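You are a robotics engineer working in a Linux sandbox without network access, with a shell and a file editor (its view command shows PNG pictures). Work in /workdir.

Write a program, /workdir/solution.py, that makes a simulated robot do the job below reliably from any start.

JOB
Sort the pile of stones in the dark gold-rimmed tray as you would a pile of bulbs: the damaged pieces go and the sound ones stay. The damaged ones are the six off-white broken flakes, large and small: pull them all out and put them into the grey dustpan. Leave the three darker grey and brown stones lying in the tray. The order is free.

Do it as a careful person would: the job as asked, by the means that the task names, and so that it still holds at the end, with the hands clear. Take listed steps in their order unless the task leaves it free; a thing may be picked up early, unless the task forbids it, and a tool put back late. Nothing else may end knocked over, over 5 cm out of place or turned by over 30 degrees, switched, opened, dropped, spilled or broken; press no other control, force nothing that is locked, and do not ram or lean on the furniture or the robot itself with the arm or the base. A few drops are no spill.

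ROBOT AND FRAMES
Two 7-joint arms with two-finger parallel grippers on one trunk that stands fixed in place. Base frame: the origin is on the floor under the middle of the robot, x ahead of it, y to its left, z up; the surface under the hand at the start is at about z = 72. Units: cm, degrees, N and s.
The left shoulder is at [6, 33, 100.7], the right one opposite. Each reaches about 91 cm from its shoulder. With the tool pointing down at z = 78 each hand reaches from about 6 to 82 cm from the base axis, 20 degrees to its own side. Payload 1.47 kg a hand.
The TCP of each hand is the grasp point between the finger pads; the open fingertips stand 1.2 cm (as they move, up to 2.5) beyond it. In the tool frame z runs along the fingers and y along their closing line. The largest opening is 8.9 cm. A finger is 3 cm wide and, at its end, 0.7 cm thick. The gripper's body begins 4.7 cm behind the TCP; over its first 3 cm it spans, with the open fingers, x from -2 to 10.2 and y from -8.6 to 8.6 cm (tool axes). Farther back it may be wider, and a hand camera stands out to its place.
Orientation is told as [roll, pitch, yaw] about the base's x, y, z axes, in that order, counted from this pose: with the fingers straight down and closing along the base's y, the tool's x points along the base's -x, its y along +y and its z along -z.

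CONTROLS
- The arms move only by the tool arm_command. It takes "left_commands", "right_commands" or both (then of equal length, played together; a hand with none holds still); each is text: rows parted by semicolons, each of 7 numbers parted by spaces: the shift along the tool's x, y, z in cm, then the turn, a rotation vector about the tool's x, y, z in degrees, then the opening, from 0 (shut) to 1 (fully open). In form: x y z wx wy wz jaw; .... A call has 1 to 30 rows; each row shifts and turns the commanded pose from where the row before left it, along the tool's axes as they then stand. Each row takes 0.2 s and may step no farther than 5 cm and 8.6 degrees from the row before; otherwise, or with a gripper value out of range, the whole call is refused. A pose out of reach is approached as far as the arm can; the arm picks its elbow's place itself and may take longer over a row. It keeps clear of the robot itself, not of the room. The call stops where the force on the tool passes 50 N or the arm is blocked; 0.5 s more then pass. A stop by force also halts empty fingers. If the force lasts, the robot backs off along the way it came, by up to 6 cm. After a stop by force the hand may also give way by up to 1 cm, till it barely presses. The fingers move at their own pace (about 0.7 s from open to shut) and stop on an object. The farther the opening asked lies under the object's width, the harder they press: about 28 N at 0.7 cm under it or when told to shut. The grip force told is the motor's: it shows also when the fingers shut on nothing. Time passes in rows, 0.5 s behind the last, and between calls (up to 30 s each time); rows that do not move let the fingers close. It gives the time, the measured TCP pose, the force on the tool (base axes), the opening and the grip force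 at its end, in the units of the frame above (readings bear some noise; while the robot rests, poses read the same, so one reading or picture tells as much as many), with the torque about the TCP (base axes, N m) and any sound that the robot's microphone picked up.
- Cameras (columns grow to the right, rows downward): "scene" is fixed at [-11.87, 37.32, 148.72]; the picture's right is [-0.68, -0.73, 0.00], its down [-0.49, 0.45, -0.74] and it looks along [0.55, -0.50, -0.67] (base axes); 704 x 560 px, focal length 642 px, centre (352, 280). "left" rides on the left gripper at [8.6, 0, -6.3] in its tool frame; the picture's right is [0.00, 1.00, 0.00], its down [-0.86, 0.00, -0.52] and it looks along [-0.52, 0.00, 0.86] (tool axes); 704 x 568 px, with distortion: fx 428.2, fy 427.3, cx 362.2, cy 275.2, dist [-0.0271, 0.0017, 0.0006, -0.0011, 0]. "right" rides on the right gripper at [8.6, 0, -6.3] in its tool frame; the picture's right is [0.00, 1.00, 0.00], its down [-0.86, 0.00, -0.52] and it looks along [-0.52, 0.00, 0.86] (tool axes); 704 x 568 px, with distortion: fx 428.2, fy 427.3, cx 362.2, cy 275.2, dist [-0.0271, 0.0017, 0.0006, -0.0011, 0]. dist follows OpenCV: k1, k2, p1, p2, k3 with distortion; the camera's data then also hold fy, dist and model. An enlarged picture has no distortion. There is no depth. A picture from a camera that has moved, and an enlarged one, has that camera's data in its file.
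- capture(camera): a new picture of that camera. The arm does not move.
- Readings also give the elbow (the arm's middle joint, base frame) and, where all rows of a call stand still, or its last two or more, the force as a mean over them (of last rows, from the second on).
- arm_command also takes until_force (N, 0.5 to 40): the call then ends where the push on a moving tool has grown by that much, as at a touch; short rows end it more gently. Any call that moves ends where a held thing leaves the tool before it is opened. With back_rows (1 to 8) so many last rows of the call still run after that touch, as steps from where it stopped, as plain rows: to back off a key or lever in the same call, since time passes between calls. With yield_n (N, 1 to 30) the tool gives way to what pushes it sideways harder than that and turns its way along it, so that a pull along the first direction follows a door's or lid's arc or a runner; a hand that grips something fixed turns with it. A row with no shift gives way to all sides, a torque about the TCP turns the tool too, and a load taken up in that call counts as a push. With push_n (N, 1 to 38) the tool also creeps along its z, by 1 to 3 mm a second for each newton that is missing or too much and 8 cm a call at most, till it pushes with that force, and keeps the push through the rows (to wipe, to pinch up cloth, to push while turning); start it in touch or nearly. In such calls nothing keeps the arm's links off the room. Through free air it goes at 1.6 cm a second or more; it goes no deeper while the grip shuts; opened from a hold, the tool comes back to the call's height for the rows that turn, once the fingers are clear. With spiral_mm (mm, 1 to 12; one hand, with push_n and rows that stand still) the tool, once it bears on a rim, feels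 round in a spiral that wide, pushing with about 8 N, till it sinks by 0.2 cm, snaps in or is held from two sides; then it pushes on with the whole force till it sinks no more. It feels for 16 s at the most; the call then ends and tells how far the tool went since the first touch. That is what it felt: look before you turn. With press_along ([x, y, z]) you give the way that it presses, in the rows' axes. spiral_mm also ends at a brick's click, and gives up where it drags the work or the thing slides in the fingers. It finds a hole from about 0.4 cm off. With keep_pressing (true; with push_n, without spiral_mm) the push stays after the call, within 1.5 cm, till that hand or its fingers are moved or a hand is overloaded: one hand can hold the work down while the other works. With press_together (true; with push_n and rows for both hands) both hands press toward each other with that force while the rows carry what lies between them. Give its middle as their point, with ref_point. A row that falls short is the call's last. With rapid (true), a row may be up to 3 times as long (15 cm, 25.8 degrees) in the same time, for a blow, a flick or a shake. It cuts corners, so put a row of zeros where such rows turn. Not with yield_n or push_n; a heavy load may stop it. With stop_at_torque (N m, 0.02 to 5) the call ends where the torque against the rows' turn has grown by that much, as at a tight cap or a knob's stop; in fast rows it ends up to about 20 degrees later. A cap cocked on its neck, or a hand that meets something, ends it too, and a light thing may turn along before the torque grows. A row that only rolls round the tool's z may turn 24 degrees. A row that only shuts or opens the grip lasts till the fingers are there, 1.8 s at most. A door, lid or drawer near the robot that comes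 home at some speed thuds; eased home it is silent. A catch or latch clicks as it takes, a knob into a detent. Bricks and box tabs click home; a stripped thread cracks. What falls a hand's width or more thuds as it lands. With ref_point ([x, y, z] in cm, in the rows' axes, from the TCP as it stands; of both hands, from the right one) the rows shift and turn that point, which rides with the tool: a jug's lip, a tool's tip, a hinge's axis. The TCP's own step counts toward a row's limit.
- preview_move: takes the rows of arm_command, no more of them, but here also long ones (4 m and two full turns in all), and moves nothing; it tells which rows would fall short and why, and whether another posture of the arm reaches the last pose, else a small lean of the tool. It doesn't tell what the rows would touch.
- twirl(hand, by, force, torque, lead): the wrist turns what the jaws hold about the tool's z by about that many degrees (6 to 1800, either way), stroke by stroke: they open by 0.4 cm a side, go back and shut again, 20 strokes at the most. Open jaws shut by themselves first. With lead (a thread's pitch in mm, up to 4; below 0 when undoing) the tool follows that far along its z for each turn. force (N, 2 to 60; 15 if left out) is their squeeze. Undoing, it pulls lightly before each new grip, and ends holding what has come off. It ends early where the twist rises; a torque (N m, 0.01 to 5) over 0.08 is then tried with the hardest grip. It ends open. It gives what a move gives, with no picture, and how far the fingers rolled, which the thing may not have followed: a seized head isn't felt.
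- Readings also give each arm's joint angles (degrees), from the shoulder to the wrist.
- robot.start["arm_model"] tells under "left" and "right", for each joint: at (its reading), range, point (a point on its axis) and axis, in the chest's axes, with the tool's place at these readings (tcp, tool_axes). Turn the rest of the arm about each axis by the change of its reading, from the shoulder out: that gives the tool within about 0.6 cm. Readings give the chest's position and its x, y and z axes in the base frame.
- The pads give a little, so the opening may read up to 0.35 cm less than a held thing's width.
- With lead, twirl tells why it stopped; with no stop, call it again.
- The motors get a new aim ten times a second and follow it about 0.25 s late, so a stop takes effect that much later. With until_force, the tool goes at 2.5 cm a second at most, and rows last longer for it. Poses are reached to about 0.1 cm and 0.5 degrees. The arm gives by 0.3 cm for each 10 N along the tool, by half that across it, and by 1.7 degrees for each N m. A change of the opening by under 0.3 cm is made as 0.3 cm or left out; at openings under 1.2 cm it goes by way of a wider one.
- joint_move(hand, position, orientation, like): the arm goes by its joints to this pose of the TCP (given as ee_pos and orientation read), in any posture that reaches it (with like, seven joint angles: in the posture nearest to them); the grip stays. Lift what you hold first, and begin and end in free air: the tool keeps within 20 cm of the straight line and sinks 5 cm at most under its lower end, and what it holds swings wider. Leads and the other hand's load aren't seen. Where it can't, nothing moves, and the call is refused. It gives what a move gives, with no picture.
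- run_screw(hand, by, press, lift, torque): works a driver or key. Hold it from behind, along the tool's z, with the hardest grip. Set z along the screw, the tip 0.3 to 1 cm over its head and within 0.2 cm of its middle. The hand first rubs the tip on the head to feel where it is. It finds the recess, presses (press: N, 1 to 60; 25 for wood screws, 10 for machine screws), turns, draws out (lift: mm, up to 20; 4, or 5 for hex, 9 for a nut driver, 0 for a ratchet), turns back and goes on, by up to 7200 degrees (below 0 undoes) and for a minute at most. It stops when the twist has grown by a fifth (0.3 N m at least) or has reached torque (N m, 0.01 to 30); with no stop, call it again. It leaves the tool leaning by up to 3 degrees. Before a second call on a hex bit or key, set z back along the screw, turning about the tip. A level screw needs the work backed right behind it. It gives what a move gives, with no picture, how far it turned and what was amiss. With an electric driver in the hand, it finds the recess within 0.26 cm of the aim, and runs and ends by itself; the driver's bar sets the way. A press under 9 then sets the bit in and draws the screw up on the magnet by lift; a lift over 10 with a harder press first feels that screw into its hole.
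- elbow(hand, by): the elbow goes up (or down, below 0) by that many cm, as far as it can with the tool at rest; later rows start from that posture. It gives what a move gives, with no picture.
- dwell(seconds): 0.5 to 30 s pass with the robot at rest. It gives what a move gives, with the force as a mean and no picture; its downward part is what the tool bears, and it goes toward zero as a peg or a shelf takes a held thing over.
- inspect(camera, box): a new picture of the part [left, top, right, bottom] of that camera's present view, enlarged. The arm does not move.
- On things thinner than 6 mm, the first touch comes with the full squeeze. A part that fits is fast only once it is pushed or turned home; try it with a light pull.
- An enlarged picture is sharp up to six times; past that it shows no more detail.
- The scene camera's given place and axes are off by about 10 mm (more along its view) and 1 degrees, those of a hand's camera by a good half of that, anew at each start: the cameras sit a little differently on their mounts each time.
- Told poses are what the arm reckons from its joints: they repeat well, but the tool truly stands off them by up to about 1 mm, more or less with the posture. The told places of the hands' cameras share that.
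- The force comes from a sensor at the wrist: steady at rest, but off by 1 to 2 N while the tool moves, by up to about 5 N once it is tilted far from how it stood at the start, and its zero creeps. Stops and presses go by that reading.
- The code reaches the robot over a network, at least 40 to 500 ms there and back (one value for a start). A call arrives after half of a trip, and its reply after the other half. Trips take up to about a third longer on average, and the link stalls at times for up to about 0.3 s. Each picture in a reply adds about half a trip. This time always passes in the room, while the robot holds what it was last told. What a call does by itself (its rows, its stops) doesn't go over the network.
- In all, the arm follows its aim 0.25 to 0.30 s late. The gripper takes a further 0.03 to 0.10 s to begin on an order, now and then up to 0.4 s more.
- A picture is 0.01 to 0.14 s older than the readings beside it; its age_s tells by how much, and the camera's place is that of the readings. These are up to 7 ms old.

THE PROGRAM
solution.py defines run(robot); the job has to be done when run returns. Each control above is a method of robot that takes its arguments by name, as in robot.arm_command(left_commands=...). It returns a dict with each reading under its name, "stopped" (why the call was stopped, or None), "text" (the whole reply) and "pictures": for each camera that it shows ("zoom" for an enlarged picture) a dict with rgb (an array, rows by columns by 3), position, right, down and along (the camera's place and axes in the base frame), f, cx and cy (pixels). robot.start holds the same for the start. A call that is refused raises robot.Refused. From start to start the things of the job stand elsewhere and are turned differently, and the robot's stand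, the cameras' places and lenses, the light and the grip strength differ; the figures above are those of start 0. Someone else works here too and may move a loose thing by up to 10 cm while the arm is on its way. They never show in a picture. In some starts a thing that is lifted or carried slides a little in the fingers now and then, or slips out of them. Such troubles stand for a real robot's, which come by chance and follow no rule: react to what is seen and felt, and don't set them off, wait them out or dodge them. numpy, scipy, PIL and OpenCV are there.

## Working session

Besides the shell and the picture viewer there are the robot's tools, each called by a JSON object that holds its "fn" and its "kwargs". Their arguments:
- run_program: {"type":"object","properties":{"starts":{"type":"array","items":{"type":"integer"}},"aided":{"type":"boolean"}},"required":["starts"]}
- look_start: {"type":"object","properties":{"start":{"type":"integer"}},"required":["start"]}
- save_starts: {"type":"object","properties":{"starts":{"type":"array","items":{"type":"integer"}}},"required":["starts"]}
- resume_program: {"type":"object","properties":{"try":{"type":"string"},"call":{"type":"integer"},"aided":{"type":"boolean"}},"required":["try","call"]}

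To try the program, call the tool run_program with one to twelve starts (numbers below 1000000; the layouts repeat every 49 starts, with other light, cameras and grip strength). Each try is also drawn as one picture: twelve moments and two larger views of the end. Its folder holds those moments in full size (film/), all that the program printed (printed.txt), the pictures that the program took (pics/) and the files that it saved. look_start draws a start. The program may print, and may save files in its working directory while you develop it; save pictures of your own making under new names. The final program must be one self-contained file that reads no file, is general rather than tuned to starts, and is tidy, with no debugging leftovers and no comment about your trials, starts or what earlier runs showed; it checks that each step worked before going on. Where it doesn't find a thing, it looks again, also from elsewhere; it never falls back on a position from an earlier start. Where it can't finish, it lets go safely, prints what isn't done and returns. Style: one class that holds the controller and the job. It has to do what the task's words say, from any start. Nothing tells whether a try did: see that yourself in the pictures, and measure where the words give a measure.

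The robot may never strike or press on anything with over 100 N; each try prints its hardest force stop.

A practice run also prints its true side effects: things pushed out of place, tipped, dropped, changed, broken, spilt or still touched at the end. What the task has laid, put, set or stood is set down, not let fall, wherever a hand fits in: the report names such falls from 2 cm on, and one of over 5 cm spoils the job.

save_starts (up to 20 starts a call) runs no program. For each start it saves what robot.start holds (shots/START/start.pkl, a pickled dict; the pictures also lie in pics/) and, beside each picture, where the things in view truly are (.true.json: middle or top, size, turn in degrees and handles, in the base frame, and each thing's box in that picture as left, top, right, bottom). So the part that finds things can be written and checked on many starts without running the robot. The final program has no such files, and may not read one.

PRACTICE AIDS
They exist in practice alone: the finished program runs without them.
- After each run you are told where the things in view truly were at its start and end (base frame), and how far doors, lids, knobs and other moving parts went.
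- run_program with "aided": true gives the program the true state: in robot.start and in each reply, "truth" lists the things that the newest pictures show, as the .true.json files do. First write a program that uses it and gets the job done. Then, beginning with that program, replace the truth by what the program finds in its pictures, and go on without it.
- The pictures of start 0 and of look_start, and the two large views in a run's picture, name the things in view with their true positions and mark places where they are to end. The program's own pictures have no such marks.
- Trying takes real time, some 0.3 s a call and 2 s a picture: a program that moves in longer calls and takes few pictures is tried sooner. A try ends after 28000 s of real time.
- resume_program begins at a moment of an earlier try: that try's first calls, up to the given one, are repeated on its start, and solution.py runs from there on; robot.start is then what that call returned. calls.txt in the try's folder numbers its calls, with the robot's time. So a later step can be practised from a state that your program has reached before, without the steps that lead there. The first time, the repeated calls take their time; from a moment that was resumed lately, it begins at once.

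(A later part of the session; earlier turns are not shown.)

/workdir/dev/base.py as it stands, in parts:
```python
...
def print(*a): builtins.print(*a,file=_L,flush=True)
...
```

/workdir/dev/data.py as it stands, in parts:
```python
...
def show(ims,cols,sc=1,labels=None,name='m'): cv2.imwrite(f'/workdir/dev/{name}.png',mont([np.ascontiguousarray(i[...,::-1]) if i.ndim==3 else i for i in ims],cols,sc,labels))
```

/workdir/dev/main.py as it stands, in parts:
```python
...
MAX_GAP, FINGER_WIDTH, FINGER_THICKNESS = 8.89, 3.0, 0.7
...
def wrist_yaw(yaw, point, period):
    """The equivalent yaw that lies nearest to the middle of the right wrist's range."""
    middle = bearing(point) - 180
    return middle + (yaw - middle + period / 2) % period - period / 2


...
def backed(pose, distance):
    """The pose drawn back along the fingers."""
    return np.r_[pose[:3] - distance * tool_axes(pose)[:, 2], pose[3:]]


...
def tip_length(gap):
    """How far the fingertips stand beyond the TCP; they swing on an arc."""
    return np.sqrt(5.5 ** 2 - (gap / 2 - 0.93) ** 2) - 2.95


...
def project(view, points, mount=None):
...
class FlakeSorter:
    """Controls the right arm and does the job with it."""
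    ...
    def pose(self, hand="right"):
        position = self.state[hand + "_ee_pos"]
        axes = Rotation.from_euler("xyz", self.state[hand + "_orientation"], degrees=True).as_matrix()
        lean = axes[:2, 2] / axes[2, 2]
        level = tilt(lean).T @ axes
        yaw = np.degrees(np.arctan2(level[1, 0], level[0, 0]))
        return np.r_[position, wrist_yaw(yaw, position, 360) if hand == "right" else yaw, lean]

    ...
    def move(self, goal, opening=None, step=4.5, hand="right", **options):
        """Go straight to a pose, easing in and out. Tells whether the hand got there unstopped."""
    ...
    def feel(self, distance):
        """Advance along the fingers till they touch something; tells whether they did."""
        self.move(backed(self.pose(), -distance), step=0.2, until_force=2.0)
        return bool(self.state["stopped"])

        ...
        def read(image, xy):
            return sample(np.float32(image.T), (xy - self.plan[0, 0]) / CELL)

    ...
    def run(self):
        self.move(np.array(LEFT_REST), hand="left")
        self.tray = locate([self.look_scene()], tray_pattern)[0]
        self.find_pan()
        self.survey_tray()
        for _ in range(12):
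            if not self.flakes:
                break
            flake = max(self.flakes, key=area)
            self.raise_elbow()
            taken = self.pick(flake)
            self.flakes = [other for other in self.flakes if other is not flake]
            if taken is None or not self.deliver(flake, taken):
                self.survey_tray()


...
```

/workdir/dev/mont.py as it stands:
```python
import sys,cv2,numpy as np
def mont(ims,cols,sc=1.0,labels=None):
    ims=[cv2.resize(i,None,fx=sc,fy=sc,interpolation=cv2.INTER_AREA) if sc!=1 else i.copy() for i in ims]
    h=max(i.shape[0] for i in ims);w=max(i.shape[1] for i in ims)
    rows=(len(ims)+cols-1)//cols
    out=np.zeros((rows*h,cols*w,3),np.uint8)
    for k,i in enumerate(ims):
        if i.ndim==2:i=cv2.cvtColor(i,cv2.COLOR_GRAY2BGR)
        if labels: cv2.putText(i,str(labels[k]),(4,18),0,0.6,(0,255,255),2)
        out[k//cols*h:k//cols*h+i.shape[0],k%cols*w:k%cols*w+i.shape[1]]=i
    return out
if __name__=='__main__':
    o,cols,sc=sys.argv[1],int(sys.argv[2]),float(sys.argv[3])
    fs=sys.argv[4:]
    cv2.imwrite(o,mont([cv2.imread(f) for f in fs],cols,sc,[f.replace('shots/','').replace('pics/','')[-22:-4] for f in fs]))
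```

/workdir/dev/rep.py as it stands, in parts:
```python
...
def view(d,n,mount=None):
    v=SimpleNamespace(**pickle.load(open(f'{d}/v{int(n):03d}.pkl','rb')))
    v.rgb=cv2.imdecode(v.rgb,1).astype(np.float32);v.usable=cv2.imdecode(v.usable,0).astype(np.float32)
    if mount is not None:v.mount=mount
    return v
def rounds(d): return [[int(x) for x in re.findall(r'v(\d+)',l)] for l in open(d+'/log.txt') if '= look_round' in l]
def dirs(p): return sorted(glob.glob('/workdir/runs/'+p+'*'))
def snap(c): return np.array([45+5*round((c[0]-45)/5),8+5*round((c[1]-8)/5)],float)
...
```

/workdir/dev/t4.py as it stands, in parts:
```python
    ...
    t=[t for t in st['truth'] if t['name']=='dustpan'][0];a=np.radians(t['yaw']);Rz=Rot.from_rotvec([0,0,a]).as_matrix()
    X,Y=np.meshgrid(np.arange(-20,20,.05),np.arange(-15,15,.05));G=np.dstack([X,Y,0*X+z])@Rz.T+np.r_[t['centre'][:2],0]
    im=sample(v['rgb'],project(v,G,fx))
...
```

```bash
cd /workdir && sed -n 325,440p dev/main.py
```

```text
    scale = view.lens[0, 0] / ((body.mean(0) - view.position) @ view.axes[:, 2])
    distance = cv2.distanceTransform(np.uint8(~core), cv2.DIST_L2, 3) / scale
    level = np.median(pale[core])
    around = pale[(distance > 0.3) & (distance < 0.8) & (pale < 0.75 * level)]
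    ground = np.percentile(around, 80) if len(around) else 0.6 * level
    patch = (pale > max(0.75 * ground + 0.25 * level, 0.55 * level)) & (distance < 0.9)
    labels, _ = ndimage.label(cv2.morphologyEx(np.uint8(patch), cv2.MORPH_OPEN, np.ones((3, 3))))
    votes = np.bincount(labels[core], minlength=2)[1:]
    return np.argwhere(labels == votes.argmax() + 1)[:, ::-1] if votes.any() else None


def girdle(views, maps, body):
    """Carve a body by its silhouettes and trace the widest line round it."""
    space = lattice(*[np.arange(low - 0.8, high + 0.8, 0.08) for low, high in zip(body.min(0), body.max(0))])
    space = space.reshape(-1, 3)
    for view, pale in zip(views, maps):
        patch = silhouette(view, pale, body)
        if patch is not None:
            mask = cv2.fillConvexPoly(np.zeros(pale.shape, np.uint8), cv2.convexHull(patch.astype(np.int32)), 1)
            column, row = np.rint(project(view, space)).astype(int).T
            space = space[mask[row.clip(0, len(mask) - 1), column.clip(0, mask.shape[1] - 1)] > 0]
    if len(space) < len(body):
        space = body
    sights = np.array([body.mean(0) - view.position for view in views])
    sights = -sights[:, :2] / sights[:, 2:]
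    corners = []
    for direction in circle(36):
        extent = space[:, :2] @ direction
        slanted = extent + space[:, 2] * min(0.25, (sights @ direction).max() - 0.15)
        corner = space[extent > extent.max() - 0.06, :2].mean(0) + 0.12 * direction
        corners.append(np.r_[corner, space[slanted > slanted.max() - 0.06, 2].mean()])
    corners = np.array(corners + corners[:1])
    length = np.r_[0, np.cumsum(np.linalg.norm(np.diff(corners[:, :2], axis=0), axis=1))]
    return np.array([np.interp(np.arange(0, length[-1], 0.1), length, c) for c in corners.T]).T


# ---------------------------------------------------------------- planning

def contacts(local, offset):
    """Where pads that close along y meet a flake, and how badly (radians) its sides slant there."""
    across = np.abs(local[:, 0] - offset) - FINGER_WIDTH / 2
    points, spans, slant = [], [], 0.0
    for side in (-1, 1):
        extent = side * local[:, 1]
        farthest = extent[across < -0.2].max()
        touching = local[(across < -0.2) & (extent > farthest - 0.12)]
        points.append([touching[:, 0].mean(), side * farthest, touching[:, 2].mean()])
        spans.append(touching[:, 0])
        slant += (extent[across < 0.3].max() - farthest) / 0.5
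    shear = max(0, spans[0].min() - spans[1].max(), spans[1].min() - spans[0].max())
    return np.array(points), slant + shear / (points[1][1] - points[0][1] + 0.5)


def plan_grip(flake, ground, misses):
    """The best way to take a flake: both fingertips well under its girdle, on sides that face each other."""
    middle = np.r_[flake[:, :2].mean(0), 0]
    leans = lattice(np.linspace(-0.2, 0.2, 9), np.linspace(-0.2, 0.2, 17)).reshape(-1, 2)
    grips = []
    for yaw in wrist_yaw(np.arange(0, 180, 7.5), middle, 180):
        doubt = sum(0.25 * np.cos(np.radians(yaw - miss[3])) ** 8
                    for miss in misses if np.linalg.norm((middle - miss[:3])[:2]) < 1.5)
        for offset in np.linspace(-1.2, 1.2, 7):
            points, slant = contacts((flake - middle) @ turn(yaw), offset)
            width = points[1, 1] - points[0, 1]
            if width > MAX_GAP - 0.7:
                continue
            opening = min(width + 0.9, MAX_GAP)
            centre = np.array([offset, points[:, 1].mean()])
            place = np.r_[to_base(np.r_[middle[:2], yaw], centre), yaw]
            tips = fingertips(opening, 0.1)
            lowest = (ground(to_base(place, tips)) + leans @ tips.T).max(1)
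            holds = points[:, 2] + leans @ (points[:, :2] - centre).T
            bite = holds.min(1) - lowest
            score = (np.minimum(bite, 0.6) - 0.4 * np.ptp(holds, axis=1) - np.abs(leans) @ (1.2, 0.7)
                     - 0.4 * slant - 0.08 * abs(points[:, 0].mean()) - 0.05 * abs(offset) - 0.03 * width - doubt)
            for i in np.argsort(-score)[:60]:
                level = np.r_[place[:2], holds[i].min(), yaw, turn(yaw)[:2, :2] @ leans[i]]
                grips.append(SimpleNamespace(score=score[i], level=level, opening=opening, width=width, bite=bite[i]))
    grips.sort(key=lambda grip: -grip.score)
    return next((grip for grip in grips if in_reach(backed(grip.level, 6))), None)


def plan_shove(flake, ground, room):
    """Start and end of the shut fingertips for a push that brings a flake into the open."""
    middle = flake[:, :2].mean(0)
    edge = flake[::3]
    shoves = []
    for heading in range(0, 360, 15):
        ahead = turn(heading)[:2, 0]
        for yaw in wrist_yaw(heading + np.arange(0, 180, 45), middle, 180):
            tips = to_base(np.r_[middle, yaw], fingertips(0, 0.1))
            back = next(d for d in np.arange(1, 30, 0.2) if outside(edge, tips - d * ahead).min() > 0.35)
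            rear = edge[np.argmin(np.linalg.norm(edge[:, :2] - middle + back * ahead, axis=1)), 2]
            for length in (2, 3.5, 5, 7):
                steps = np.linspace(0, length, 12)[:, None, None] * ahead
                under = ground(tips - back * ahead + steps).max(1)
                path = np.linspace(under[0], under[-1], 12)
                path += (under - path).max()
                climb = (ground(edge[:, :2] + steps) - np.maximum(ground(edge[:, :2]), edge[:, 2] - 0.7)).max()
                gain = room(edge[:, :2] + steps[-1]).mean() - room(edge[:, :2]).mean()
                score = gain - 1.5 * max(climb, 0) - 3 * max(path.max() - rear + 0.1, 0) - 0.03 * length
                start = np.r_[middle - back * ahead, path[0], yaw, 0, 0]
                shoves.append((score, start, start + np.r_[length * ahead, path[-1] - path[0], 0, 0, 0]))
    return max(shoves, key=lambda shove: shove[0])[1:]


class FlakeSorter:
    """Controls the right arm and does the job with it."""

    def __init__(self, robot):
        self.robot = robot
        self.state = robot.start
        self.opening = MAX_GAP
        self.mount = np.zeros(6)
        self.tray = self.pan = None
        self.flakes = []          # seen, and not yet in the pan
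```

View /workdir/start0/pics/000_scene.png

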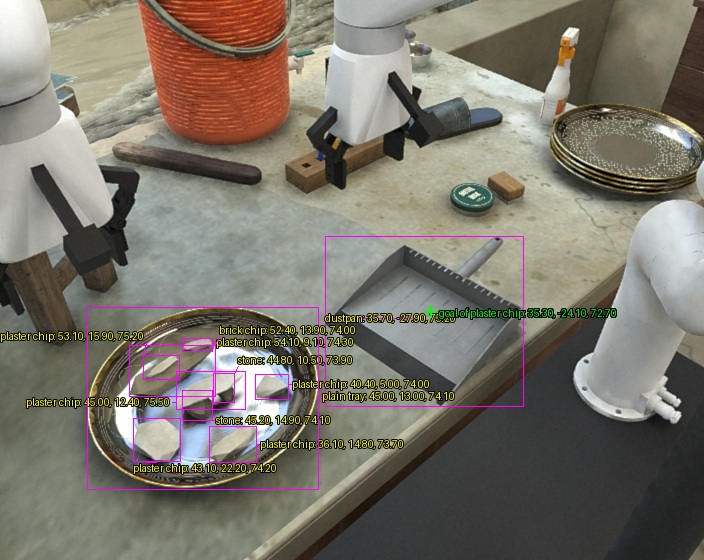

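```bash
cd /workdir && sed -i 's/flake = max(self.flakes, key=area)/flake = max(self.flakes, key=len)/' dev/main.py && cat dev/main.py dev/trace.py > solution.py && python -c "import solution"
```

```text
(no output)
```

{"fn": "run_program", "kwargs": {"starts": [100,103,109,110,111,112]}}

```text
start 100: the program ran to its end; ended at 302 s after 119 calls; force stops 0; side effects: none; picture: runs/010_start100/film.png
truly, at the start (base frame, cm): plaster chip middle [54.1, 4.1, 74.3], turned -99.0 degrees; dustpan middle [49.5, -33.1, 75.2], turned -116.0 degrees; plaster chip middle [53.1, 10.9, 75.2], turned -90.0 degrees; plaster chip middle [45.0, 7.4, 75.5], turned -93.0 degrees; plaster chip middle [43.1, 17.2, 74.2], turned 0.0 degrees; plaster chip middle [36.1, 9.8, 73.7], turned -90.0 degrees; plaster chip middle [40.4, 0.0, 74.0], turned -30.0 degrees; stone middle [45.2, 9.9, 74.1], turned 0.0 degrees; plain tray middle [45.0, 8.0, 74.1], turned -90.0 degrees; stone middle [44.8, 5.5, 73.9], turned 0.0 degrees; brick chip middle [52.4, 8.9, 74.0], turned -90.0 degrees; denim rag middle [86.6, 16.1, 107.4], its own corners [[69.4, 20.3, 107.5], [83.3, 0.6, 106.8], [102.4, 13.6, 107.4], [92.2, 34.0, 107.5]], 100% lying open; work stool middle [88.2, 22.2, 89.7], turned -62.0 degrees
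truly, at the end (base frame, cm): plaster chip middle [51.7, -44.6, 73.0], turned -57.0 degrees; dustpan middle [49.5, -33.1, 75.2], turned -116.0 degrees; plaster chip middle [54.8, -43.6, 72.9], turned 125.0 degrees; plaster chip middle [54.6, -38.2, 72.9], turned -73.0 degrees; plaster chip middle [45.1, -31.2, 73.3], turned 109.0 degrees; plaster chip middle [41.0, -35.4, 73.0], turned 125.0 degrees; plaster chip middle [49.7, -36.6, 73.2], turned -25.0 degrees; lid of the wax tin middle [52.0, -60.0, 74.1], turned -90.0 degrees; tin of wax middle [52.0, -60.0, 73.2], turned -90.0 degrees; felt buffing block middle [50.0, -68.5, 73.7], turned -10.0 degrees; blue ring punch middle [81.0, -44.0, 77.6], turned -90.0 degrees; punch block middle [81.0, -50.0, 74.1], turned -90.0 degrees; knotted plastic bag middle [33.4, 59.5, 74.0]; plain tray middle [61.7, 63.0, 91.8], turned 72.0 degrees; plain tray middle [61.6, 63.1, 90.7], turned 144.0 degrees; plain tray middle [61.6, 62.9, 89.6], turned 72.0 degrees

start 103: the program ran to its end; ended at 487 s after 238 calls; force stops 0; side effects: none; picture: runs/010_start103/film.png
truly, at the start (base frame, cm): plaster chip middle [59.1, 9.1, 74.3], turned -99.0 degrees; dustpan middle [54.6, -25.3, 75.2], turned -43.0 degrees; plaster chip middle [58.1, 15.9, 75.2], turned -90.0 degrees; plaster chip middle [50.0, 12.4, 75.5], turned -93.0 degrees; plaster chip middle [48.1, 22.2, 74.2], turned 0.0 degrees; plaster chip middle [41.1, 14.8, 73.7], turned -90.0 degrees; plaster chip middle [45.4, 5.0, 74.0], turned -30.0 degrees; stone middle [50.2, 14.9, 74.1], turned 0.0 degrees; plain tray middle [50.0, 13.0, 74.1], turned -90.0 degrees; stone middle [49.8, 10.5, 73.9], turned 0.0 degrees; brick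 chip middle [57.4, 13.9, 74.0], turned -90.0 degrees
truly, at the end (base frame, cm): plaster chip middle [59.1, 9.2, 73.8], turned -102.0 degrees; dustpan middle [54.6, -25.3, 75.2], turned -43.0 degrees; plaster chip middle [59.3, 15.1, 73.7], turned -90.0 degrees; plaster chip middle [59.7, -20.8, 73.0], turned 100.0 degrees; plaster chip middle [50.8, -29.3, 73.3], turned 120.0 degrees; plaster chip middle [64.3, -23.8, 73.0], turned 87.0 degrees; plaster chip middle [54.1, -35.9, 73.2], turned -52.0 degrees; stone middle [49.8, 10.5, 73.9], turned 0.0 degrees; stone middle [50.1, 15.0, 74.1], turned 0.0 degrees; plain tray middle [50.0, 13.0, 74.1], turned -90.0 degrees; brick chip middle [55.7, 12.4, 73.9], turned -91.0 degrees; knotted plastic bag middle [38.4, 64.5, 74.0]

start 109: the program ran to its end; ended at 273 s after 114 calls; force stops 0; side effects: none; picture: runs/010_start109/film.png
truly, at the start (base frame, cm): plaster chip middle [59.1, 14.1, 74.3], turned -99.0 degrees; dustpan middle [59.2, -29.0, 75.2], turned 177.0 degrees; plaster chip middle [58.1, 20.9, 75.2], turned -90.0 degrees; plaster chip middle [50.0, 17.4, 75.5], turned -93.0 degrees; plaster chip middle [48.1, 27.2, 74.2], turned 0.0 degrees; plaster chip middle [41.1, 19.8, 73.7], turned -90.0 degrees; plaster chip middle [45.4, 10.1, 74.0], turned -30.0 degrees; stone middle [50.2, 20.0, 74.1], turned 0.0 degrees; plain tray middle [50.0, 18.0, 74.1], turned -90.0 degrees; brick chip middle [57.4, 18.9, 74.0], turned -90.0 degrees; stone middle [49.8, 15.5, 73.9], turned 0.0 degrees; knotted plastic bag middle [38.4, 69.5, 74.0]; plain tray middle [67.1, 73.7, 95.2], turned 36.0 degrees; plain tray middle [66.9, 73.6, 94.1], turned -90.0 degrees; plain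 tray middle [66.7, 73.3, 93.0], turned 36.0 degrees; plain tray middle [66.7, 73.1, 91.8], turned 72.0 degrees
truly, at the end (base frame, cm): plaster chip middle [52.8, -26.0, 73.0], turned 5.0 degrees; dustpan middle [59.2, -29.0, 75.2], turned 177.0 degrees; plaster chip middle [53.4, -35.4, 72.9], turned -133.0 degrees; plaster chip middle [58.2, -35.6, 73.0], turned -128.0 degrees; plaster chip middle [59.5, -23.7, 73.3], turned -145.0 degrees; plaster chip middle [53.3, -21.5, 73.0], turned -139.0 degrees; plaster chip middle [57.4, -30.0, 73.2], turned 6.0 degrees; lid of the wax tin middle [57.0, -50.0, 74.1], turned -90.0 degrees; tin of wax middle [57.0, -50.0, 73.2], turned -90.0 degrees; felt buffing block middle [55.0, -58.5, 73.7], turned -10.0 degrees; blue ring punch middle [86.0, -34.0, 77.6], turned -90.0 degrees; yellow dot punch middle [86.3, -38.3, 77.6], turned -90.0 degrees; punch block middle [86.0, -40.0, 74.1], turned -90.0 degrees; stone middle [49.8, 15.5, 73.9], turned 0.0 degrees; knotted plastic bag middle [38.4, 69.5, 74.0]

start 110: the program ran to its end; ended at 324 s after 134 calls; force stops 0; side effects: none; picture: runs/010_start110/film.png
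truly, at the start (base frame, cm): plaster chip middle [54.1, 9.1, 74.3], turned -99.0 degrees; dustpan middle [41.9, -27.8, 75.2], turned -132.0 degrees; plaster chip middle [53.1, 15.9, 75.2], turned -90.0 degrees; plaster chip middle [45.0, 12.4, 75.5], turned -93.0 degrees; plaster chip middle [43.1, 22.2, 74.2], turned 0.0 degrees; plaster chip middle [36.1, 14.8, 73.7], turned -90.0 degrees; plaster chip middle [40.4, 5.1, 74.0], turned -30.0 degrees; stone middle [45.2, 15.0, 74.1], turned 0.0 degrees; plain tray middle [45.0, 13.0, 74.1], turned -90.0 degrees; stone middle [44.8, 10.5, 73.9], turned 0.0 degrees; brick chip middle [52.4, 13.9, 74.0], turned -90.0 degrees
truly, at the end (base frame, cm): plaster chip middle [35.6, -28.6, 73.3], turned -82.0 degrees; dustpan middle [41.8, -27.9, 75.2], turned -132.0 degrees; plaster chip middle [43.1, -36.9, 72.9], turned -80.0 degrees; plaster chip middle [46.6, -32.8, 73.0], turned -78.0 degrees; plaster chip middle [37.4, -24.2, 73.3], turned 33.0 degrees; plaster chip middle [41.7, -28.4, 72.9], turned -143.0 degrees; plaster chip middle [30.6, -28.0, 73.2], turned -131.0 degrees; lid of the wax tin middle [52.0, -55.0, 74.1], turned -90.0 degrees; tin of wax middle [52.0, -55.0, 73.2], turned -90.0 degrees; felt buffing block middle [50.0, -63.5, 73.7], turned -10.0 degrees; knotted plastic bag middle [33.4, 64.5, 74.0]; stone middle [45.0, 10.5, 73.9], turned 0.0 degrees; plain tray middle [62.1, 68.7, 95.2], turned 36.0 degrees; plain tray middle [62.5, 69.4, 96.3], turned -72.0 degrees; plain tray middle [61.9, 68.6, 94.1], turned -90.0 degrees; plain tray middle [62.7, 70.1, 97.4], turned -162.0 degrees

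start 111: the program ran to its end; ended at 337 s after 129 calls; force stops 0; side effects: none; picture: runs/010_start111/film.png
truly, at the start (base frame, cm): plaster chip middle [54.1, 4.1, 74.3], turned -99.0 degrees; dustpan middle [54.4, -32.3, 75.2], turned -62.0 degrees; plaster chip middle [53.1, 10.9, 75.2], turned -90.0 degrees; plaster chip middle [45.0, 7.4, 75.5], turned -93.0 degrees; plaster chip middle [43.1, 17.2, 74.2], turned 0.0 degrees; plaster chip middle [36.1, 9.8, 73.7], turned -90.0 degrees; plaster chip middle [40.4, 0.0, 74.0], turned -30.0 degrees; stone middle [45.2, 9.9, 74.1], turned 0.0 degrees; plain tray middle [45.0, 8.0, 74.1], turned -90.0 degrees; brick chip middle [52.4, 8.9, 74.0], turned -90.0 degrees; stone middle [44.8, 5.5, 73.9], turned 0.0 degrees
truly, at the end (base frame, cm): plaster chip middle [53.3, -44.6, 73.0], turned 16.0 degrees; dustpan middle [54.4, -32.3, 75.2], turned -62.0 degrees; plaster chip middle [52.3, -41.1, 72.9], turned 49.0 degrees; plaster chip middle [49.8, -36.9, 73.1], turned 81.0 degrees; plaster chip middle [59.9, -30.8, 73.3], turned 162.0 degrees; plaster chip middle [64.9, -35.7, 73.0], turned 60.0 degrees; plaster chip middle [55.0, -35.4, 73.2], turned -121.0 degrees; lid of the wax tin middle [52.0, -60.0, 74.1], turned -90.0 degrees; tin of wax middle [52.0, -60.0, 73.2], turned -90.0 degrees; felt buffing block middle [50.0, -68.5, 73.7], turned -10.0 degrees; blue ring punch middle [81.0, -44.0, 77.6], turned -90.0 degrees; yellow dot punch middle [81.3, -48.3, 77.6], turned -90.0 degrees; green star punch middle [81.0, -52.0, 77.6], turned -90.0 degrees; punch block middle [81.0, -50.0, 74.1], turned -90.0 degrees; white line punch middle [80.7, -56.0, 77.6], turned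 -90.0 degrees; brass scriber middle [81.0, -58.9, 78.6], turned -90.0 degrees

start 112: the program ran to its end; ended at 292 s after 115 calls; force stops 0; side effects: none; picture: runs/010_start112/film.png
truly, at the start (base frame, cm): plaster chip middle [54.1, 9.1, 74.3], turned -99.0 degrees; dustpan middle [45.3, -31.0, 75.2], turned -164.0 degrees; plaster chip middle [53.1, 15.9, 75.2], turned -90.0 degrees; plaster chip middle [45.0, 12.4, 75.5], turned -93.0 degrees; plaster chip middle [43.1, 22.2, 74.2], turned 0.0 degrees; plaster chip middle [36.1, 14.8, 73.7], turned -90.0 degrees; plaster chip middle [40.4, 5.0, 74.0], turned -30.0 degrees; stone middle [45.2, 14.9, 74.1], turned 0.0 degrees; stone middle [44.8, 10.5, 73.9], turned 0.0 degrees; plain tray middle [45.0, 13.0, 74.1], turned -90.0 degrees; brick chip middle [52.4, 13.9, 74.0], turned -90.0 degrees
truly, at the end (base frame, cm): plaster chip middle [40.0, -30.2, 73.0], turned -56.0 degrees; dustpan middle [45.3, -31.0, 75.2], turned -164.0 degrees; plaster chip middle [41.8, -36.7, 72.9], turned -144.0 degrees; plaster chip middle [46.0, -38.4, 73.0], turned -126.0 degrees; plaster chip middle [43.4, -26.0, 73.3], turned -1.0 degrees; plaster chip middle [45.4, -32.2, 72.9], turned -150.0 degrees; plaster chip middle [36.0, -25.2, 73.2], turned 179.0 degrees; lid of the wax tin middle [52.0, -55.0, 74.1], turned -90.0 degrees; tin of wax middle [52.0, -55.0, 73.2], turned -90.0 degrees; felt buffing block middle [50.0, -63.5, 73.7], turned -10.0 degrees; knotted plastic bag middle [33.4, 64.5, 74.0]; stone middle [44.8, 10.5, 73.9], turned 0.0 degrees; blue ring punch middle [81.0, -39.0, 77.6], turned -90.0 degrees; plain tray middle [62.2, 68.7, 95.2], turned 36.0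 degrees; yellow dot punch middle [81.3, -43.3, 77.6], turned -90.0 degrees; plain tray middle [62.5, 69.4, 96.3], turned -72.0 degrees
```

```bash
cd /workdir && python dev/picks.py 010 '01?!'
```

```text
100 1 p(8.1,2.5,75.08) | s0.42 az90 (8.1,2.6) l(0.00,0.00) w5.51 d0.98 #75 tip74.67 b0.49 gap0.00 F 0.1 MISS S2
100 ? p(9.1,1.9,74.22) | s0.25 az8 (9.1,1.9) l(0.17,0.02) w1.52 d0.45 #96 tip73.98 b0.32 gap1.31 F 0.4 HELD in
100 0 p(9.1,-3.8,74.30) | s0.28 az75 (9.9,-4.0) l(-0.03,0.09) w4.46 d0.64 #110 tip73.64 b0.69 gap4.45 F 0.6 HELD in
103 1 p(8.2,2.4,75.02) | s0.39 az90 (7.8,2.4) l(0.00,-0.02) w5.27 d0.83 #77 tip74.90 b0.23 gap0.00 F 1.3 MISS S2
103 ? p(9.4,1.5,73.61) | s-0.57 az112 (10.4,2.0) l(-0.12,-0.10) w4.77 d0.04
103 ? s(9.4,1.5,73.61) gap0.00 F -0.4 MISS S2
103 ? p(9.3,1.5,73.69) | s-0.43 az112 (10.4,2.0) l(-0.12,-0.10) w4.79 d0.09
103 ? s(9.3,1.5,73.69) gap0.00 F -0.2 MISS S2
103 ? p(9.4,1.5,73.58) | s-0.52 az112 (10.4,2.0) l(-0.11,-0.13) w4.69 d0.05
103 ? s(9.4,1.5,73.58) gap0.00 F 0.2 MISS S2
103 ? p(9.4,1.5,73.68) | s-0.46 az112 (10.4,2.0) l(-0.11,-0.13) w4.71 d0.11
103 ? s(9.4,1.5,73.68) gap0.00 F 0.1 MISS S2
103 ? p(9.3,1.5,73.66) | s-0.41 az112 (10.4,2.0) l(-0.16,-0.15) w4.77 d0.16
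103 ? s(9.3,1.5,73.66) gap0.00 F -0.1 MISS S2
103 ? p(9.3,1.5,73.60) | s-0.47 az112 (10.4,2.0) l(-0.07,-0.08) w4.72 d0.06
103 ? s(9.3,1.5,73.60) gap0.00 F 0.2 MISS S2
103 ? p(9.4,1.5,73.70) | s-0.47 az112 (10.4,2.0) l(-0.11,-0.13) w4.76 d0.10
103 ? s(9.4,1.5,73.70) gap0.00 F -0.6 MISS S2
109 1 p(8.1,2.5,75.04) | s0.25 az0 (8.0,1.7) l(-0.02,-0.15) w1.99 d0.67 #71 tip74.80 b0.23 gap1.37 F 3.2 HELD in
109 0 p(8.9,-4.1,74.57) | s0.39 az52 (8.9,-4.1) l(-0.06,-0.08) w4.29 d0.86 #82 tip73.92 b0.61 gap1.77 F 14.0 MISS S1
109 ? p(9.5,-4.6,74.09) | s-0.01 az68 (9.9,-4.7) l(-0.08,0.06) w4.34 d0.56 #106 tip73.57 b0.58 gap4.35 F 0.0 HELD in
110 4 p(-8.9,1.8,73.91) | s0.43 az0 (-8.9,1.8) l(0.08,0.00) w3.04 d0.60 #49 tip73.25 b0.66 gap2.93 F 2.9 MISS S4
110 1 p(8.1,2.4,75.02) | s0.42 az0 (8.1,2.0) l(0.12,0.00) w1.92 d0.98 #93 tip74.52 b0.51 gap1.39 F 1.5 HELD in
110 0 p(9.0,-4.1,74.52) | s0.40 az82 (9.0,-4.0) l(-0.01,-0.07) w4.47 d0.61 #105 tip73.99 b0.50 gap0.00 F 2.7 MISS S1
110 ? p(9.6,-1.8,73.98) | s0.36 az90 (9.6,-1.7) l(-0.00,0.05) w3.60 d0.61 #126 tip73.41 b0.66 gap1.97 F 5.8 HELD in
111 1 p(8.1,2.5,75.09) | s0.41 az105 (8.1,2.5) l(-0.01,0.02) w5.34 d0.95 #85 tip74.61 b0.56 gap0.00 F 4.3 MISS S2
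111 ? p(8.9,3.4,74.65) | s0.39 az135 (8.6,3.1) l(0.04,-0.04) w1.85 d0.69 #106 tip74.42 b0.35 gap1.37 F 1.7 HELD in
111 0 p(9.1,-3.9,74.21) | s0.34 az75 (9.9,-4.0) l(0.01,0.05) w4.37 d0.56 #120 tip73.67 b0.57 gap4.31 F 1.5 HELD in
112 1 p(8.1,2.4,75.00) | s0.45 az0 (8.0,2.4) l(0.08,0.00) w1.89 d0.95 #73 tip74.49 b0.49 gap1.44 F 5.4 HELD in
112 0 p(8.9,-4.1,74.48) | s0.41 az52 (8.9,-4.1) l(-0.03,-0.04) w4.43 d0.67 #84 tip73.65 b0.82 gap4.24 F 2.7 MISS S1
112 0 p(9.0,-4.4,74.00) | s0.14 az82 (9.8,-4.4) l(-0.09,0.11) w4.34 d0.60 #107 tip73.53 b0.67 gap4.35 F 0.3 HELD in
```

```bash
cd /workdir/dev && cat data.py | head -40; cat > t10.py <<'E'
from rep import *
import sys
d=dirs(sys.argv[1])[0];k=int(sys.argv[2]);c=np.array(eval(sys.argv[3]));R=rounds(d)
ims=[]
for n in R[k]:
    v=view(d,n);t=snap(v.tray)
    p=M.project(v,np.r_[t+c,74.]);x,y=p.astype(int)
    im=cv2.copyMakeBorder(np.uint8(v.rgb),200,200,200,200,0)[y+60:y+340,x+60:x+340]
    ims.append(cv2.resize(im,None,fx=1.8,fy=1.8,interpolation=cv2.INTER_CUBIC))
show(ims,3,1)
E
python t10.py 010_start103 1 "[8.5,0]"; cp m.png m2.png; python t10.py 010_start103 3 "[8.5,0]"
```

```text
import pickle,glob,numpy as np,cv2,sys
sys.path.insert(0,'/workdir/dev')
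from mont import mont
def load(s,run='007'):
    st,log=pickle.load(open(f'/workdir/runs/{run}_start{s}/log.pkl','rb'))
    V={}
    for tag,c,r,state in log: V.setdefault(tag,[]).append(r['pictures'][c])
    return st,V
S=[1,2,5,7,8,13,15,20,27,35]
def show(ims,cols,sc=1,labels=None,name='m'): cv2.imwrite(f'/workdir/dev/{name}.png',mont([np.ascontiguousarray(i[...,::-1]) if i.ndim==3 else i for i in ims],cols,sc,labels))
```

View /workdir/dev/m2.png

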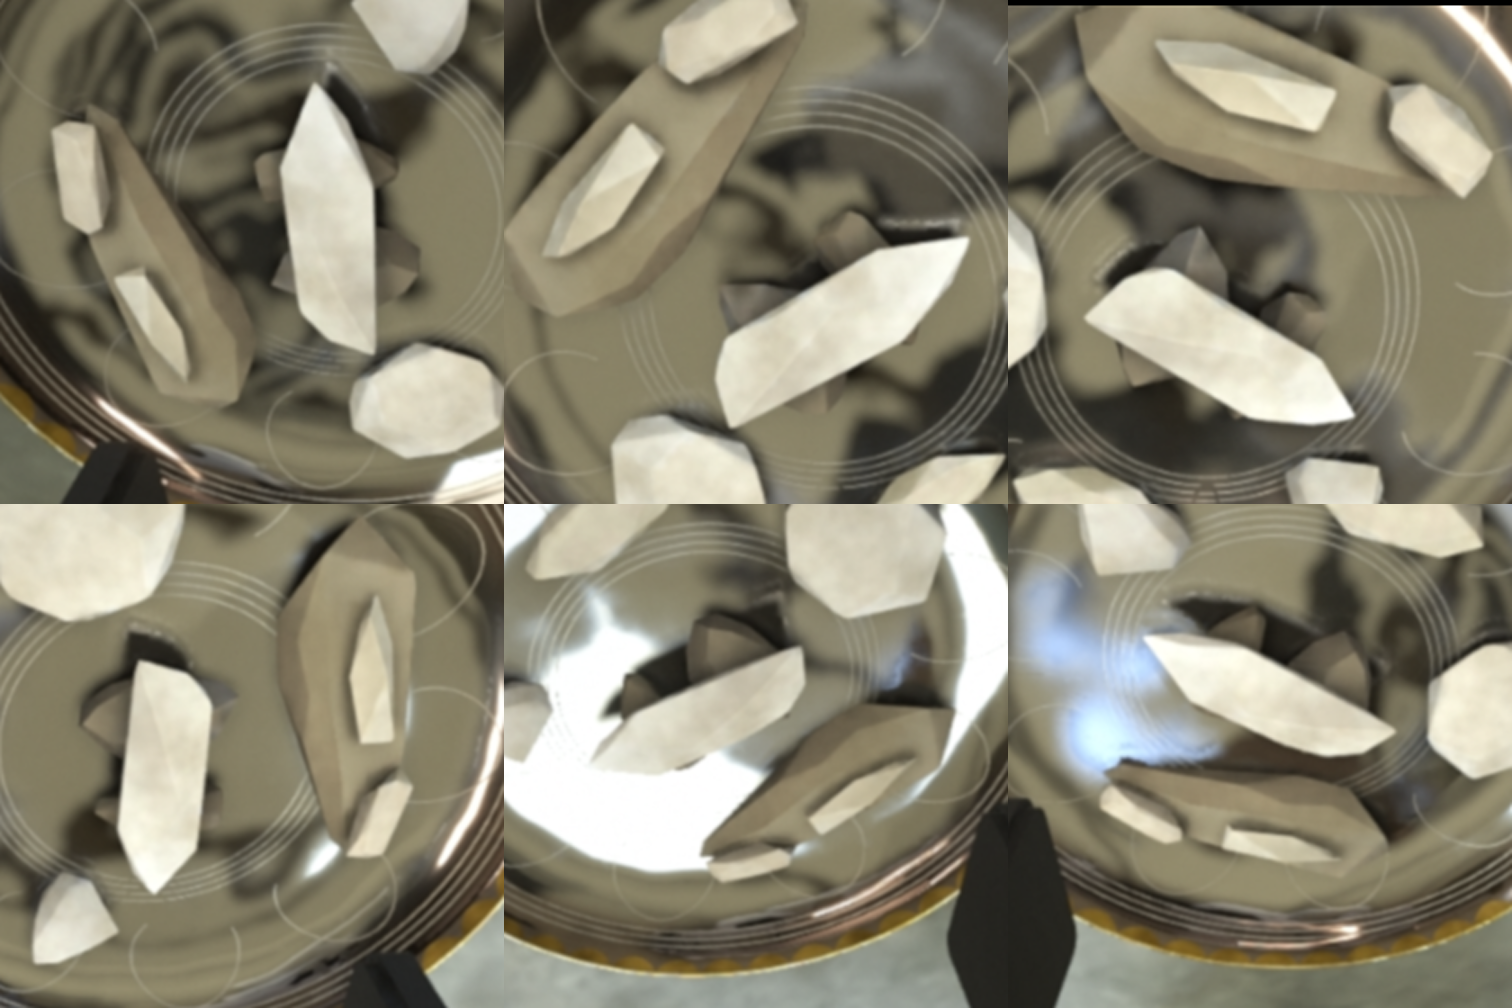

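View /workdir/dev/m.png

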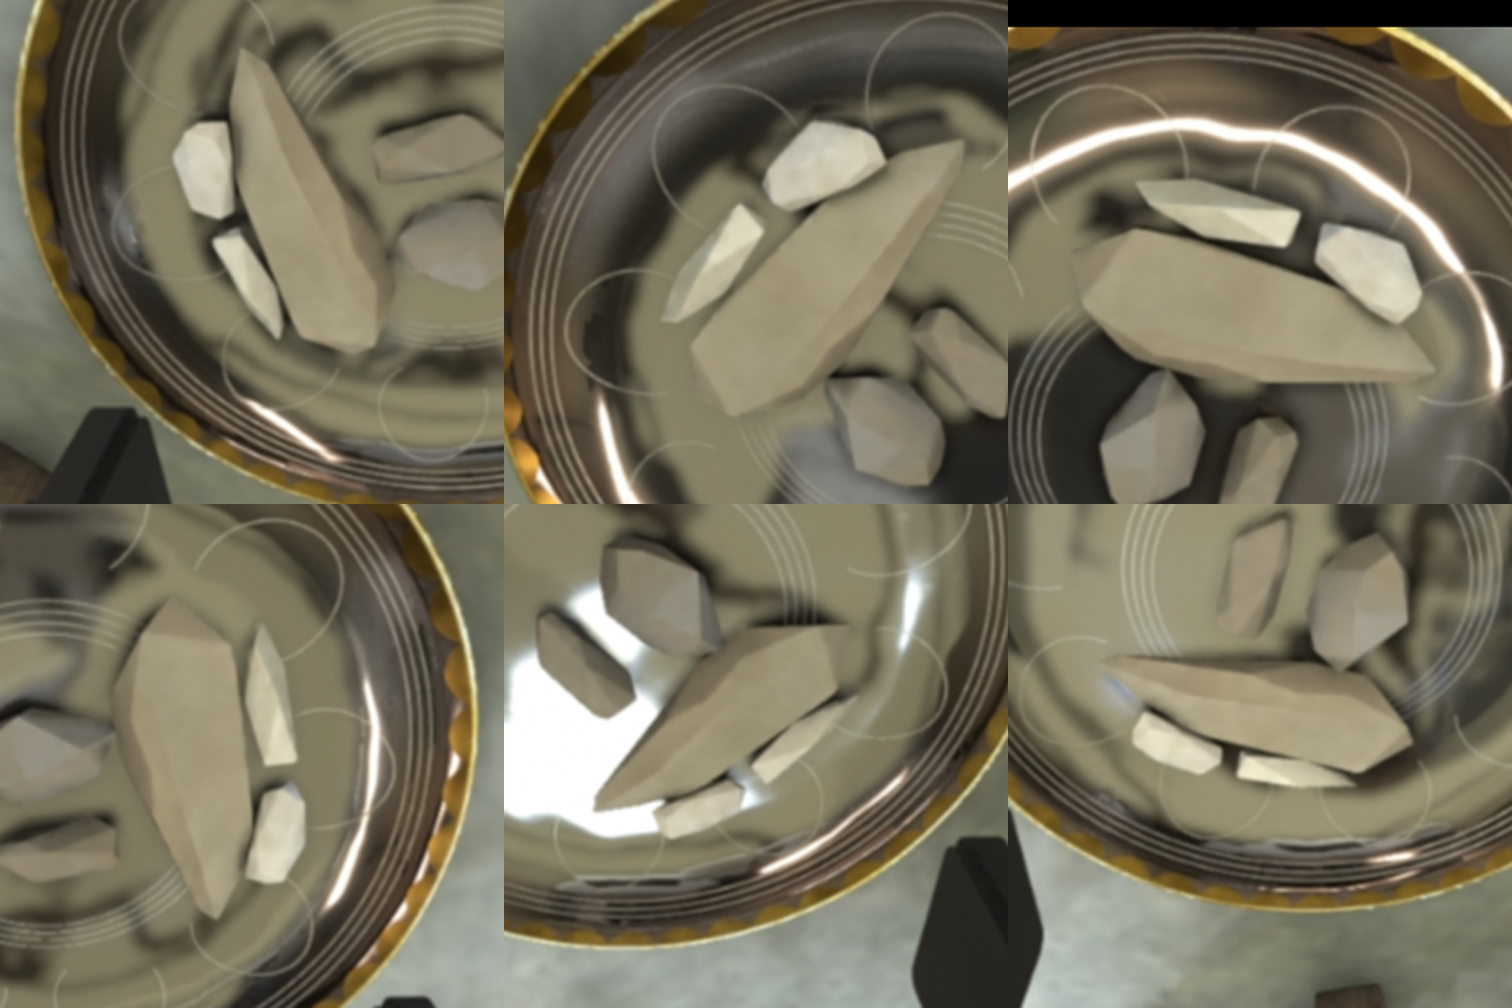

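```bash
cd /workdir && grep -n "look_round\|= survey" runs/010_start103/log.txt | head -12; cat > dev/exp2.py <<'E'


def _show(J, tag):
    r=J.robot.capture(camera='scene');r2=J.robot.capture(camera='right')
    T={ (t['name'],tuple(t.get('middle',[]))):t.get('turn') for t in r['truth']+r2['truth'] if t['name'] in('plaster chip','stone','brick chip') and t['middle'][1]>-8}
    print(tag,[(k[0][:2],list(k[1]),v) for k,v in sorted(T.items())])
def _drag(J,a,b,yaw,n=3):
    s=backed(np.r_[a,74.6,wrist_yaw(yaw,a,180),0,0],tip_length(0))
    J.move(backed(s,6),0);J.move(backed(s,1.0),step=2);J.feel(2.2)
    p=J.pose();print('touch tip',p[2]-tip_length(0),J.state['right_contact_force'])
    J.move(np.r_[b,p[2:]],step=0.3,push_n=n)
    print('end',J.pose()[:3]-[0,0,tip_length(0)],J.state['right_contact_force'],J.state['stopped'])
    J.move(backed(J.pose(),2),step=1);J.move(backed(J.pose(),12),MAX_GAP)
def run(robot):
    J=FlakeSorter(robot)
    print(robot.capture(camera='scene')['truth'][0])
    _show(J,'before')
    _drag(J,(59.1,9.2),(57.5,4.5),90);_show(J,'drag0')
    _drag(J,(59.3,14.8),(61.2,14.0),90);_show(J,'drag1 across')
E
cat dev/main.py dev/exp2.py > solution.py
```

```text
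11:      look_round [ 54.75 -28.75 318.5 ] (-90,90) 32
16:      = look_round (v5,v7) cpu 0.1
23:      look_round [45.1 14.3  0. ] [-150.  -90.  -30.   30.   90.  150.] 23
36:      = look_round (v9,v11,v13,v15,v17,v19) cpu 0.3
40:  = survey_tray None cpu 4.5
151:      look_round [50.03 12.95  0.  ] [-150.  -90.  -30.   30.   90.  150.] 23
165:      = look_round (v83,v85,v87,v89,v91,v93) cpu 0.3
169:  = survey_tray None cpu 3.2
191:      look_round [50.08 12.96  0.  ] [-150.  -90.  -30.   30.   90.  150.] 23
205:      = look_round (v105,v107,v109,v111,v113,v115) cpu 0.3
209:  = survey_tray None cpu 3.1
229:      look_round [50.06 12.96  0.  ] [-150.  -90.  -30.   30.   90.  150.] 23
```

{"fn": "resume_program", "kwargs": {"try": "010_start103", "call": 109, "aided": true}}

```text
start 103: the program crashed; ended at 242 s after 3 calls; force stops 0; side effects: none; picture: runs/011_start103/film.png
truly, at the start (base frame, cm): plaster chip middle [59.1, 9.1, 74.3], turned -99.0 degrees; dustpan middle [54.6, -25.3, 75.2], turned -43.0 degrees; plaster chip middle [58.1, 15.9, 75.2], turned -90.0 degrees; plaster chip middle [50.0, 12.4, 75.5], turned -93.0 degrees; plaster chip middle [48.1, 22.2, 74.2], turned 0.0 degrees; plaster chip middle [41.1, 14.8, 73.7], turned -90.0 degrees; plaster chip middle [45.4, 5.0, 74.0], turned -30.0 degrees; stone middle [50.2, 14.9, 74.1], turned 0.0 degrees; plain tray middle [50.0, 13.0, 74.1], turned -90.0 degrees; stone middle [49.8, 10.5, 73.9], turned 0.0 degrees; brick chip middle [57.4, 13.9, 74.0], turned -90.0 degrees
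truly, at the end (base frame, cm): plaster chip middle [59.1, 9.2, 73.8], turned -102.0 degrees; dustpan middle [54.6, -25.3, 75.2], turned -43.0 degrees; plaster chip middle [59.3, 15.1, 73.7], turned -90.0 degrees; plaster chip middle [59.7, -20.8, 73.0], turned 100.0 degrees; plaster chip middle [50.8, -29.3, 73.3], turned 120.0 degrees; plaster chip middle [64.3, -23.8, 73.0], turned 87.0 degrees; plaster chip middle [54.1, -35.9, 73.2], turned -52.0 degrees; brick chip middle [55.7, 12.4, 73.9], turned -91.0 degrees; stone middle [50.1, 15.0, 74.1], turned 0.0 degrees; stone middle [49.8, 10.5, 73.9], turned 0.0 degrees; plain tray middle [50.0, 13.0, 74.1], turned -90.0 degrees; denim rag middle [91.6, 21.1, 107.4], its own corners [[74.4, 25.3, 107.5], [88.3, 5.6, 106.8], [107.4, 18.6, 107.4], [97.2, 39.0, 107.5]], 100% lying open; work stool middle [93.2, 27.2, 89.7], turned -62.0 degrees; knotted plastic bag middle [38.4, 64.5, 74.0]
{'name': 'plaster chip', 'centre': [59.1, 9.2, 73.8], 'size': [4.5, 2.5, 1.2], 'yaw': -102.0, 'tilt': 4, 'foot_top_z': [73.0, 74.6]}
Traceback (most recent call last):
  File "solution.py", line 736, in run
    _show(J,'before')
    ~~~~~^^^^^^^^^^^^
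  File "solution.py", line 724, in _show
    T={ (t['name'],tuple(t.get('middle',[]))):t.get('turn') for t in r['truth']+r2['truth'] if t['name'] in('plaster chip','stone','brick chip') and t['middle'][1]>-8}
                                                                                                                                                     ~^^^^^^^^^^
KeyError: 'middle'
```

```bash
cd /workdir && python - <<'E'
s=open('dev/exp2.py').read()
s=s.replace("t.get('middle',[])","t['centre']").replace("t.get('turn')","(t['yaw'],t.get('tilt'),t['foot_top_z'])").replace("t['middle']","t['centre']").replace("    print(robot.capture(camera='scene')['truth'][0])\n","")
open('dev/exp2.py','w').write(s)
E
cat dev/main.py dev/exp2.py > solution.py
```

```text
(no output)
```

{"fn": "resume_program", "kwargs": {"try": "010_start103", "call": 109, "aided": true}}

```text
start 103: the program ran to its end; ended at 268 s after 18 calls; force stops 0; side effects: none; picture: runs/012_start103/film.png
truly, at the start (base frame, cm): plaster chip middle [59.1, 9.1, 74.3], turned -99.0 degrees; dustpan middle [54.6, -25.3, 75.2], turned -43.0 degrees; plaster chip middle [58.1, 15.9, 75.2], turned -90.0 degrees; plaster chip middle [50.0, 12.4, 75.5], turned -93.0 degrees; plaster chip middle [48.1, 22.2, 74.2], turned 0.0 degrees; plaster chip middle [41.1, 14.8, 73.7], turned -90.0 degrees; plaster chip middle [45.4, 5.0, 74.0], turned -30.0 degrees; stone middle [50.2, 14.9, 74.1], turned 0.0 degrees; plain tray middle [50.0, 13.0, 74.1], turned -90.0 degrees; stone middle [49.8, 10.5, 73.9], turned 0.0 degrees; brick chip middle [57.4, 13.9, 74.0], turned -90.0 degrees
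truly, at the end (base frame, cm): plaster chip middle [58.2, 7.8, 73.8], turned -114.0 degrees; dustpan middle [54.6, -25.3, 75.2], turned -43.0 degrees; plaster chip middle [59.3, 15.1, 73.7], turned -88.0 degrees; plaster chip middle [59.7, -20.8, 73.0], turned 100.0 degrees; plaster chip middle [50.8, -29.3, 73.3], turned 120.0 degrees; plaster chip middle [64.3, -23.8, 73.0], turned 87.0 degrees; plaster chip middle [54.1, -35.9, 73.2], turned -52.0 degrees; brick chip middle [55.4, 12.4, 73.9], turned -95.0 degrees; stone middle [50.0, 15.0, 74.1], turned 2.0 degrees; stone middle [49.8, 10.5, 73.9], turned 0.0 degrees; plain tray middle [50.0, 13.0, 74.1], turned -90.0 degrees; work stool middle [93.2, 27.2, 89.7], turned -62.0 degrees; denim rag middle [91.6, 21.1, 107.4], its own corners [[74.4, 25.3, 107.5], [88.3, 5.6, 106.8], [107.4, 18.6, 107.4], [97.2, 39.0, 107.5]], 100% lying open; knotted plastic bag middle [38.4, 64.5, 74.0]
before [('br', [55.7, 12.4, 73.9], (-91.0, 0, [73.1, 74.7])), ('pl', [59.1, 9.2, 73.8], (-102.0, 4, [73.0, 74.6])), ('pl', [59.3, 15.1, 73.7], (-90.0, 1, [73.1, 74.3])), ('st', [49.8, 10.5, 73.9], (0.0, 0, [73.1, 74.7])), ('st', [50.1, 15.0, 74.1], (0.0, 0, [73.1, 75.1]))]
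touch tip 74.47919747638784 [0.0, -0.1, 0.2]
end [57.64        4.36       74.45919748] [1.1, 0.2, 3.9] None
drag0 [('br', [55.4, 12.4, 73.9], (-95.0, 0, [73.1, 74.7])), ('pl', [58.2, 7.8, 73.8], (-114.0, 3, [73.0, 74.5])), ('pl', [59.3, 15.1, 73.7], (-90.0, 1, [73.1, 74.3])), ('st', [49.8, 10.5, 73.9], (0.0, 0, [73.1, 74.7])), ('st', [50.0, 15.0, 74.1], (2.0, 0, [73.1, 75.1]))]
touch tip 74.16919747638784 [0.0, -0.1, 0.6]
end [61.17       13.89       73.59919748] [0.3, 0.3, -0.1] None
drag1 across [('br', [55.4, 12.4, 73.9], (-95.0, 0, [73.1, 74.7])), ('pl', [58.2, 7.8, 73.8], (-114.0, 3, [73.0, 74.5])), ('pl', [59.3, 15.1, 73.7], (-88.0, 1, [73.1, 74.2])), ('st', [49.8, 10.5, 73.9], (0.0, 0, [73.1, 74.7])), ('st', [50.0, 15.0, 74.1], (2.0, 0, [73.1, 75.1]))]
```

```bash
cd /workdir && python - <<'E'
s=open('dev/exp2.py').read()
s=s[:s.index("def run(robot)")]+'''def run(robot):
    J=FlakeSorter(robot)
    _drag(J,(59.4,9.2),(60.4,6.2),90,3);_show(J,'drag0')
    _drag(J,(59.6,14.8),(60.6,17.8),90,3);_show(J,'drag1')
'''
s=s.replace("in('plaster chip','stone','brick chip')","in('plaster chip','brick chip')")
open('dev/exp2.py','w').write(s)
E
cat dev/main.py dev/exp2.py > solution.py
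```

```text
(no output)
```

{"fn": "resume_program", "kwargs": {"try": "010_start103", "call": 109, "aided": true}}

```text
start 103: the program ran to its end; ended at 266 s after 16 calls; force stops 0; side effects: none; picture: runs/013_start103/film.png
truly, at the start (base frame, cm): plaster chip middle [59.1, 9.1, 74.3], turned -99.0 degrees; dustpan middle [54.6, -25.3, 75.2], turned -43.0 degrees; plaster chip middle [58.1, 15.9, 75.2], turned -90.0 degrees; plaster chip middle [50.0, 12.4, 75.5], turned -93.0 degrees; plaster chip middle [48.1, 22.2, 74.2], turned 0.0 degrees; plaster chip middle [41.1, 14.8, 73.7], turned -90.0 degrees; plaster chip middle [45.4, 5.0, 74.0], turned -30.0 degrees; stone middle [50.2, 14.9, 74.1], turned 0.0 degrees; plain tray middle [50.0, 13.0, 74.1], turned -90.0 degrees; stone middle [49.8, 10.5, 73.9], turned 0.0 degrees; brick chip middle [57.4, 13.9, 74.0], turned -90.0 degrees
truly, at the end (base frame, cm): plaster chip middle [59.1, 9.2, 73.8], turned -102.0 degrees; dustpan middle [54.6, -25.3, 75.2], turned -43.0 degrees; plaster chip middle [59.3, 15.3, 73.7], turned -88.0 degrees; plaster chip middle [59.7, -20.8, 73.0], turned 100.0 degrees; plaster chip middle [50.8, -29.3, 73.3], turned 120.0 degrees; plaster chip middle [64.3, -23.8, 73.0], turned 87.0 degrees; plaster chip middle [54.1, -35.9, 73.2], turned -52.0 degrees; brick chip middle [55.7, 12.4, 73.9], turned -91.0 degrees; stone middle [50.1, 15.0, 74.1], turned 0.0 degrees; plain tray middle [50.0, 13.0, 74.1], turned -90.0 degrees; stone middle [49.8, 10.5, 73.9], turned 0.0 degrees; work stool middle [93.2, 27.2, 89.7], turned -62.0 degrees; knotted plastic bag middle [38.4, 64.5, 74.0]; denim rag middle [91.6, 21.1, 107.4], its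 own corners [[74.4, 25.3, 107.5], [88.3, 5.6, 106.8], [107.4, 18.6, 107.4], [97.2, 39.0, 107.5]], 100% lying open
touch tip 74.47919747638784 [0.4, 0.2, 0.1]
end [60.3         6.33       74.02919748] [-1.3, 2.3, 1.4] None
drag0 [('br', [55.7, 12.4, 73.9], (-91.0, 0, [73.1, 74.7])), ('pl', [59.1, 9.2, 73.8], (-102.0, 4, [73.0, 74.6])), ('pl', [59.3, 15.1, 73.7], (-90.0, 1, [73.1, 74.3]))]
touch tip 74.21919747638783 [0.1, 0.0, 0.2]
end [59.8        15.53       74.18919748] [-0.6, -1.2, 3.2] None
drag1 [('br', [55.7, 12.4, 73.9], (-91.0, 0, [73.1, 74.7])), ('pl', [59.1, 9.2, 73.8], (-102.0, 4, [73.0, 74.6])), ('pl', [59.3, 15.3, 73.7], (-88.0, 1, [73.1, 74.3]))]
```

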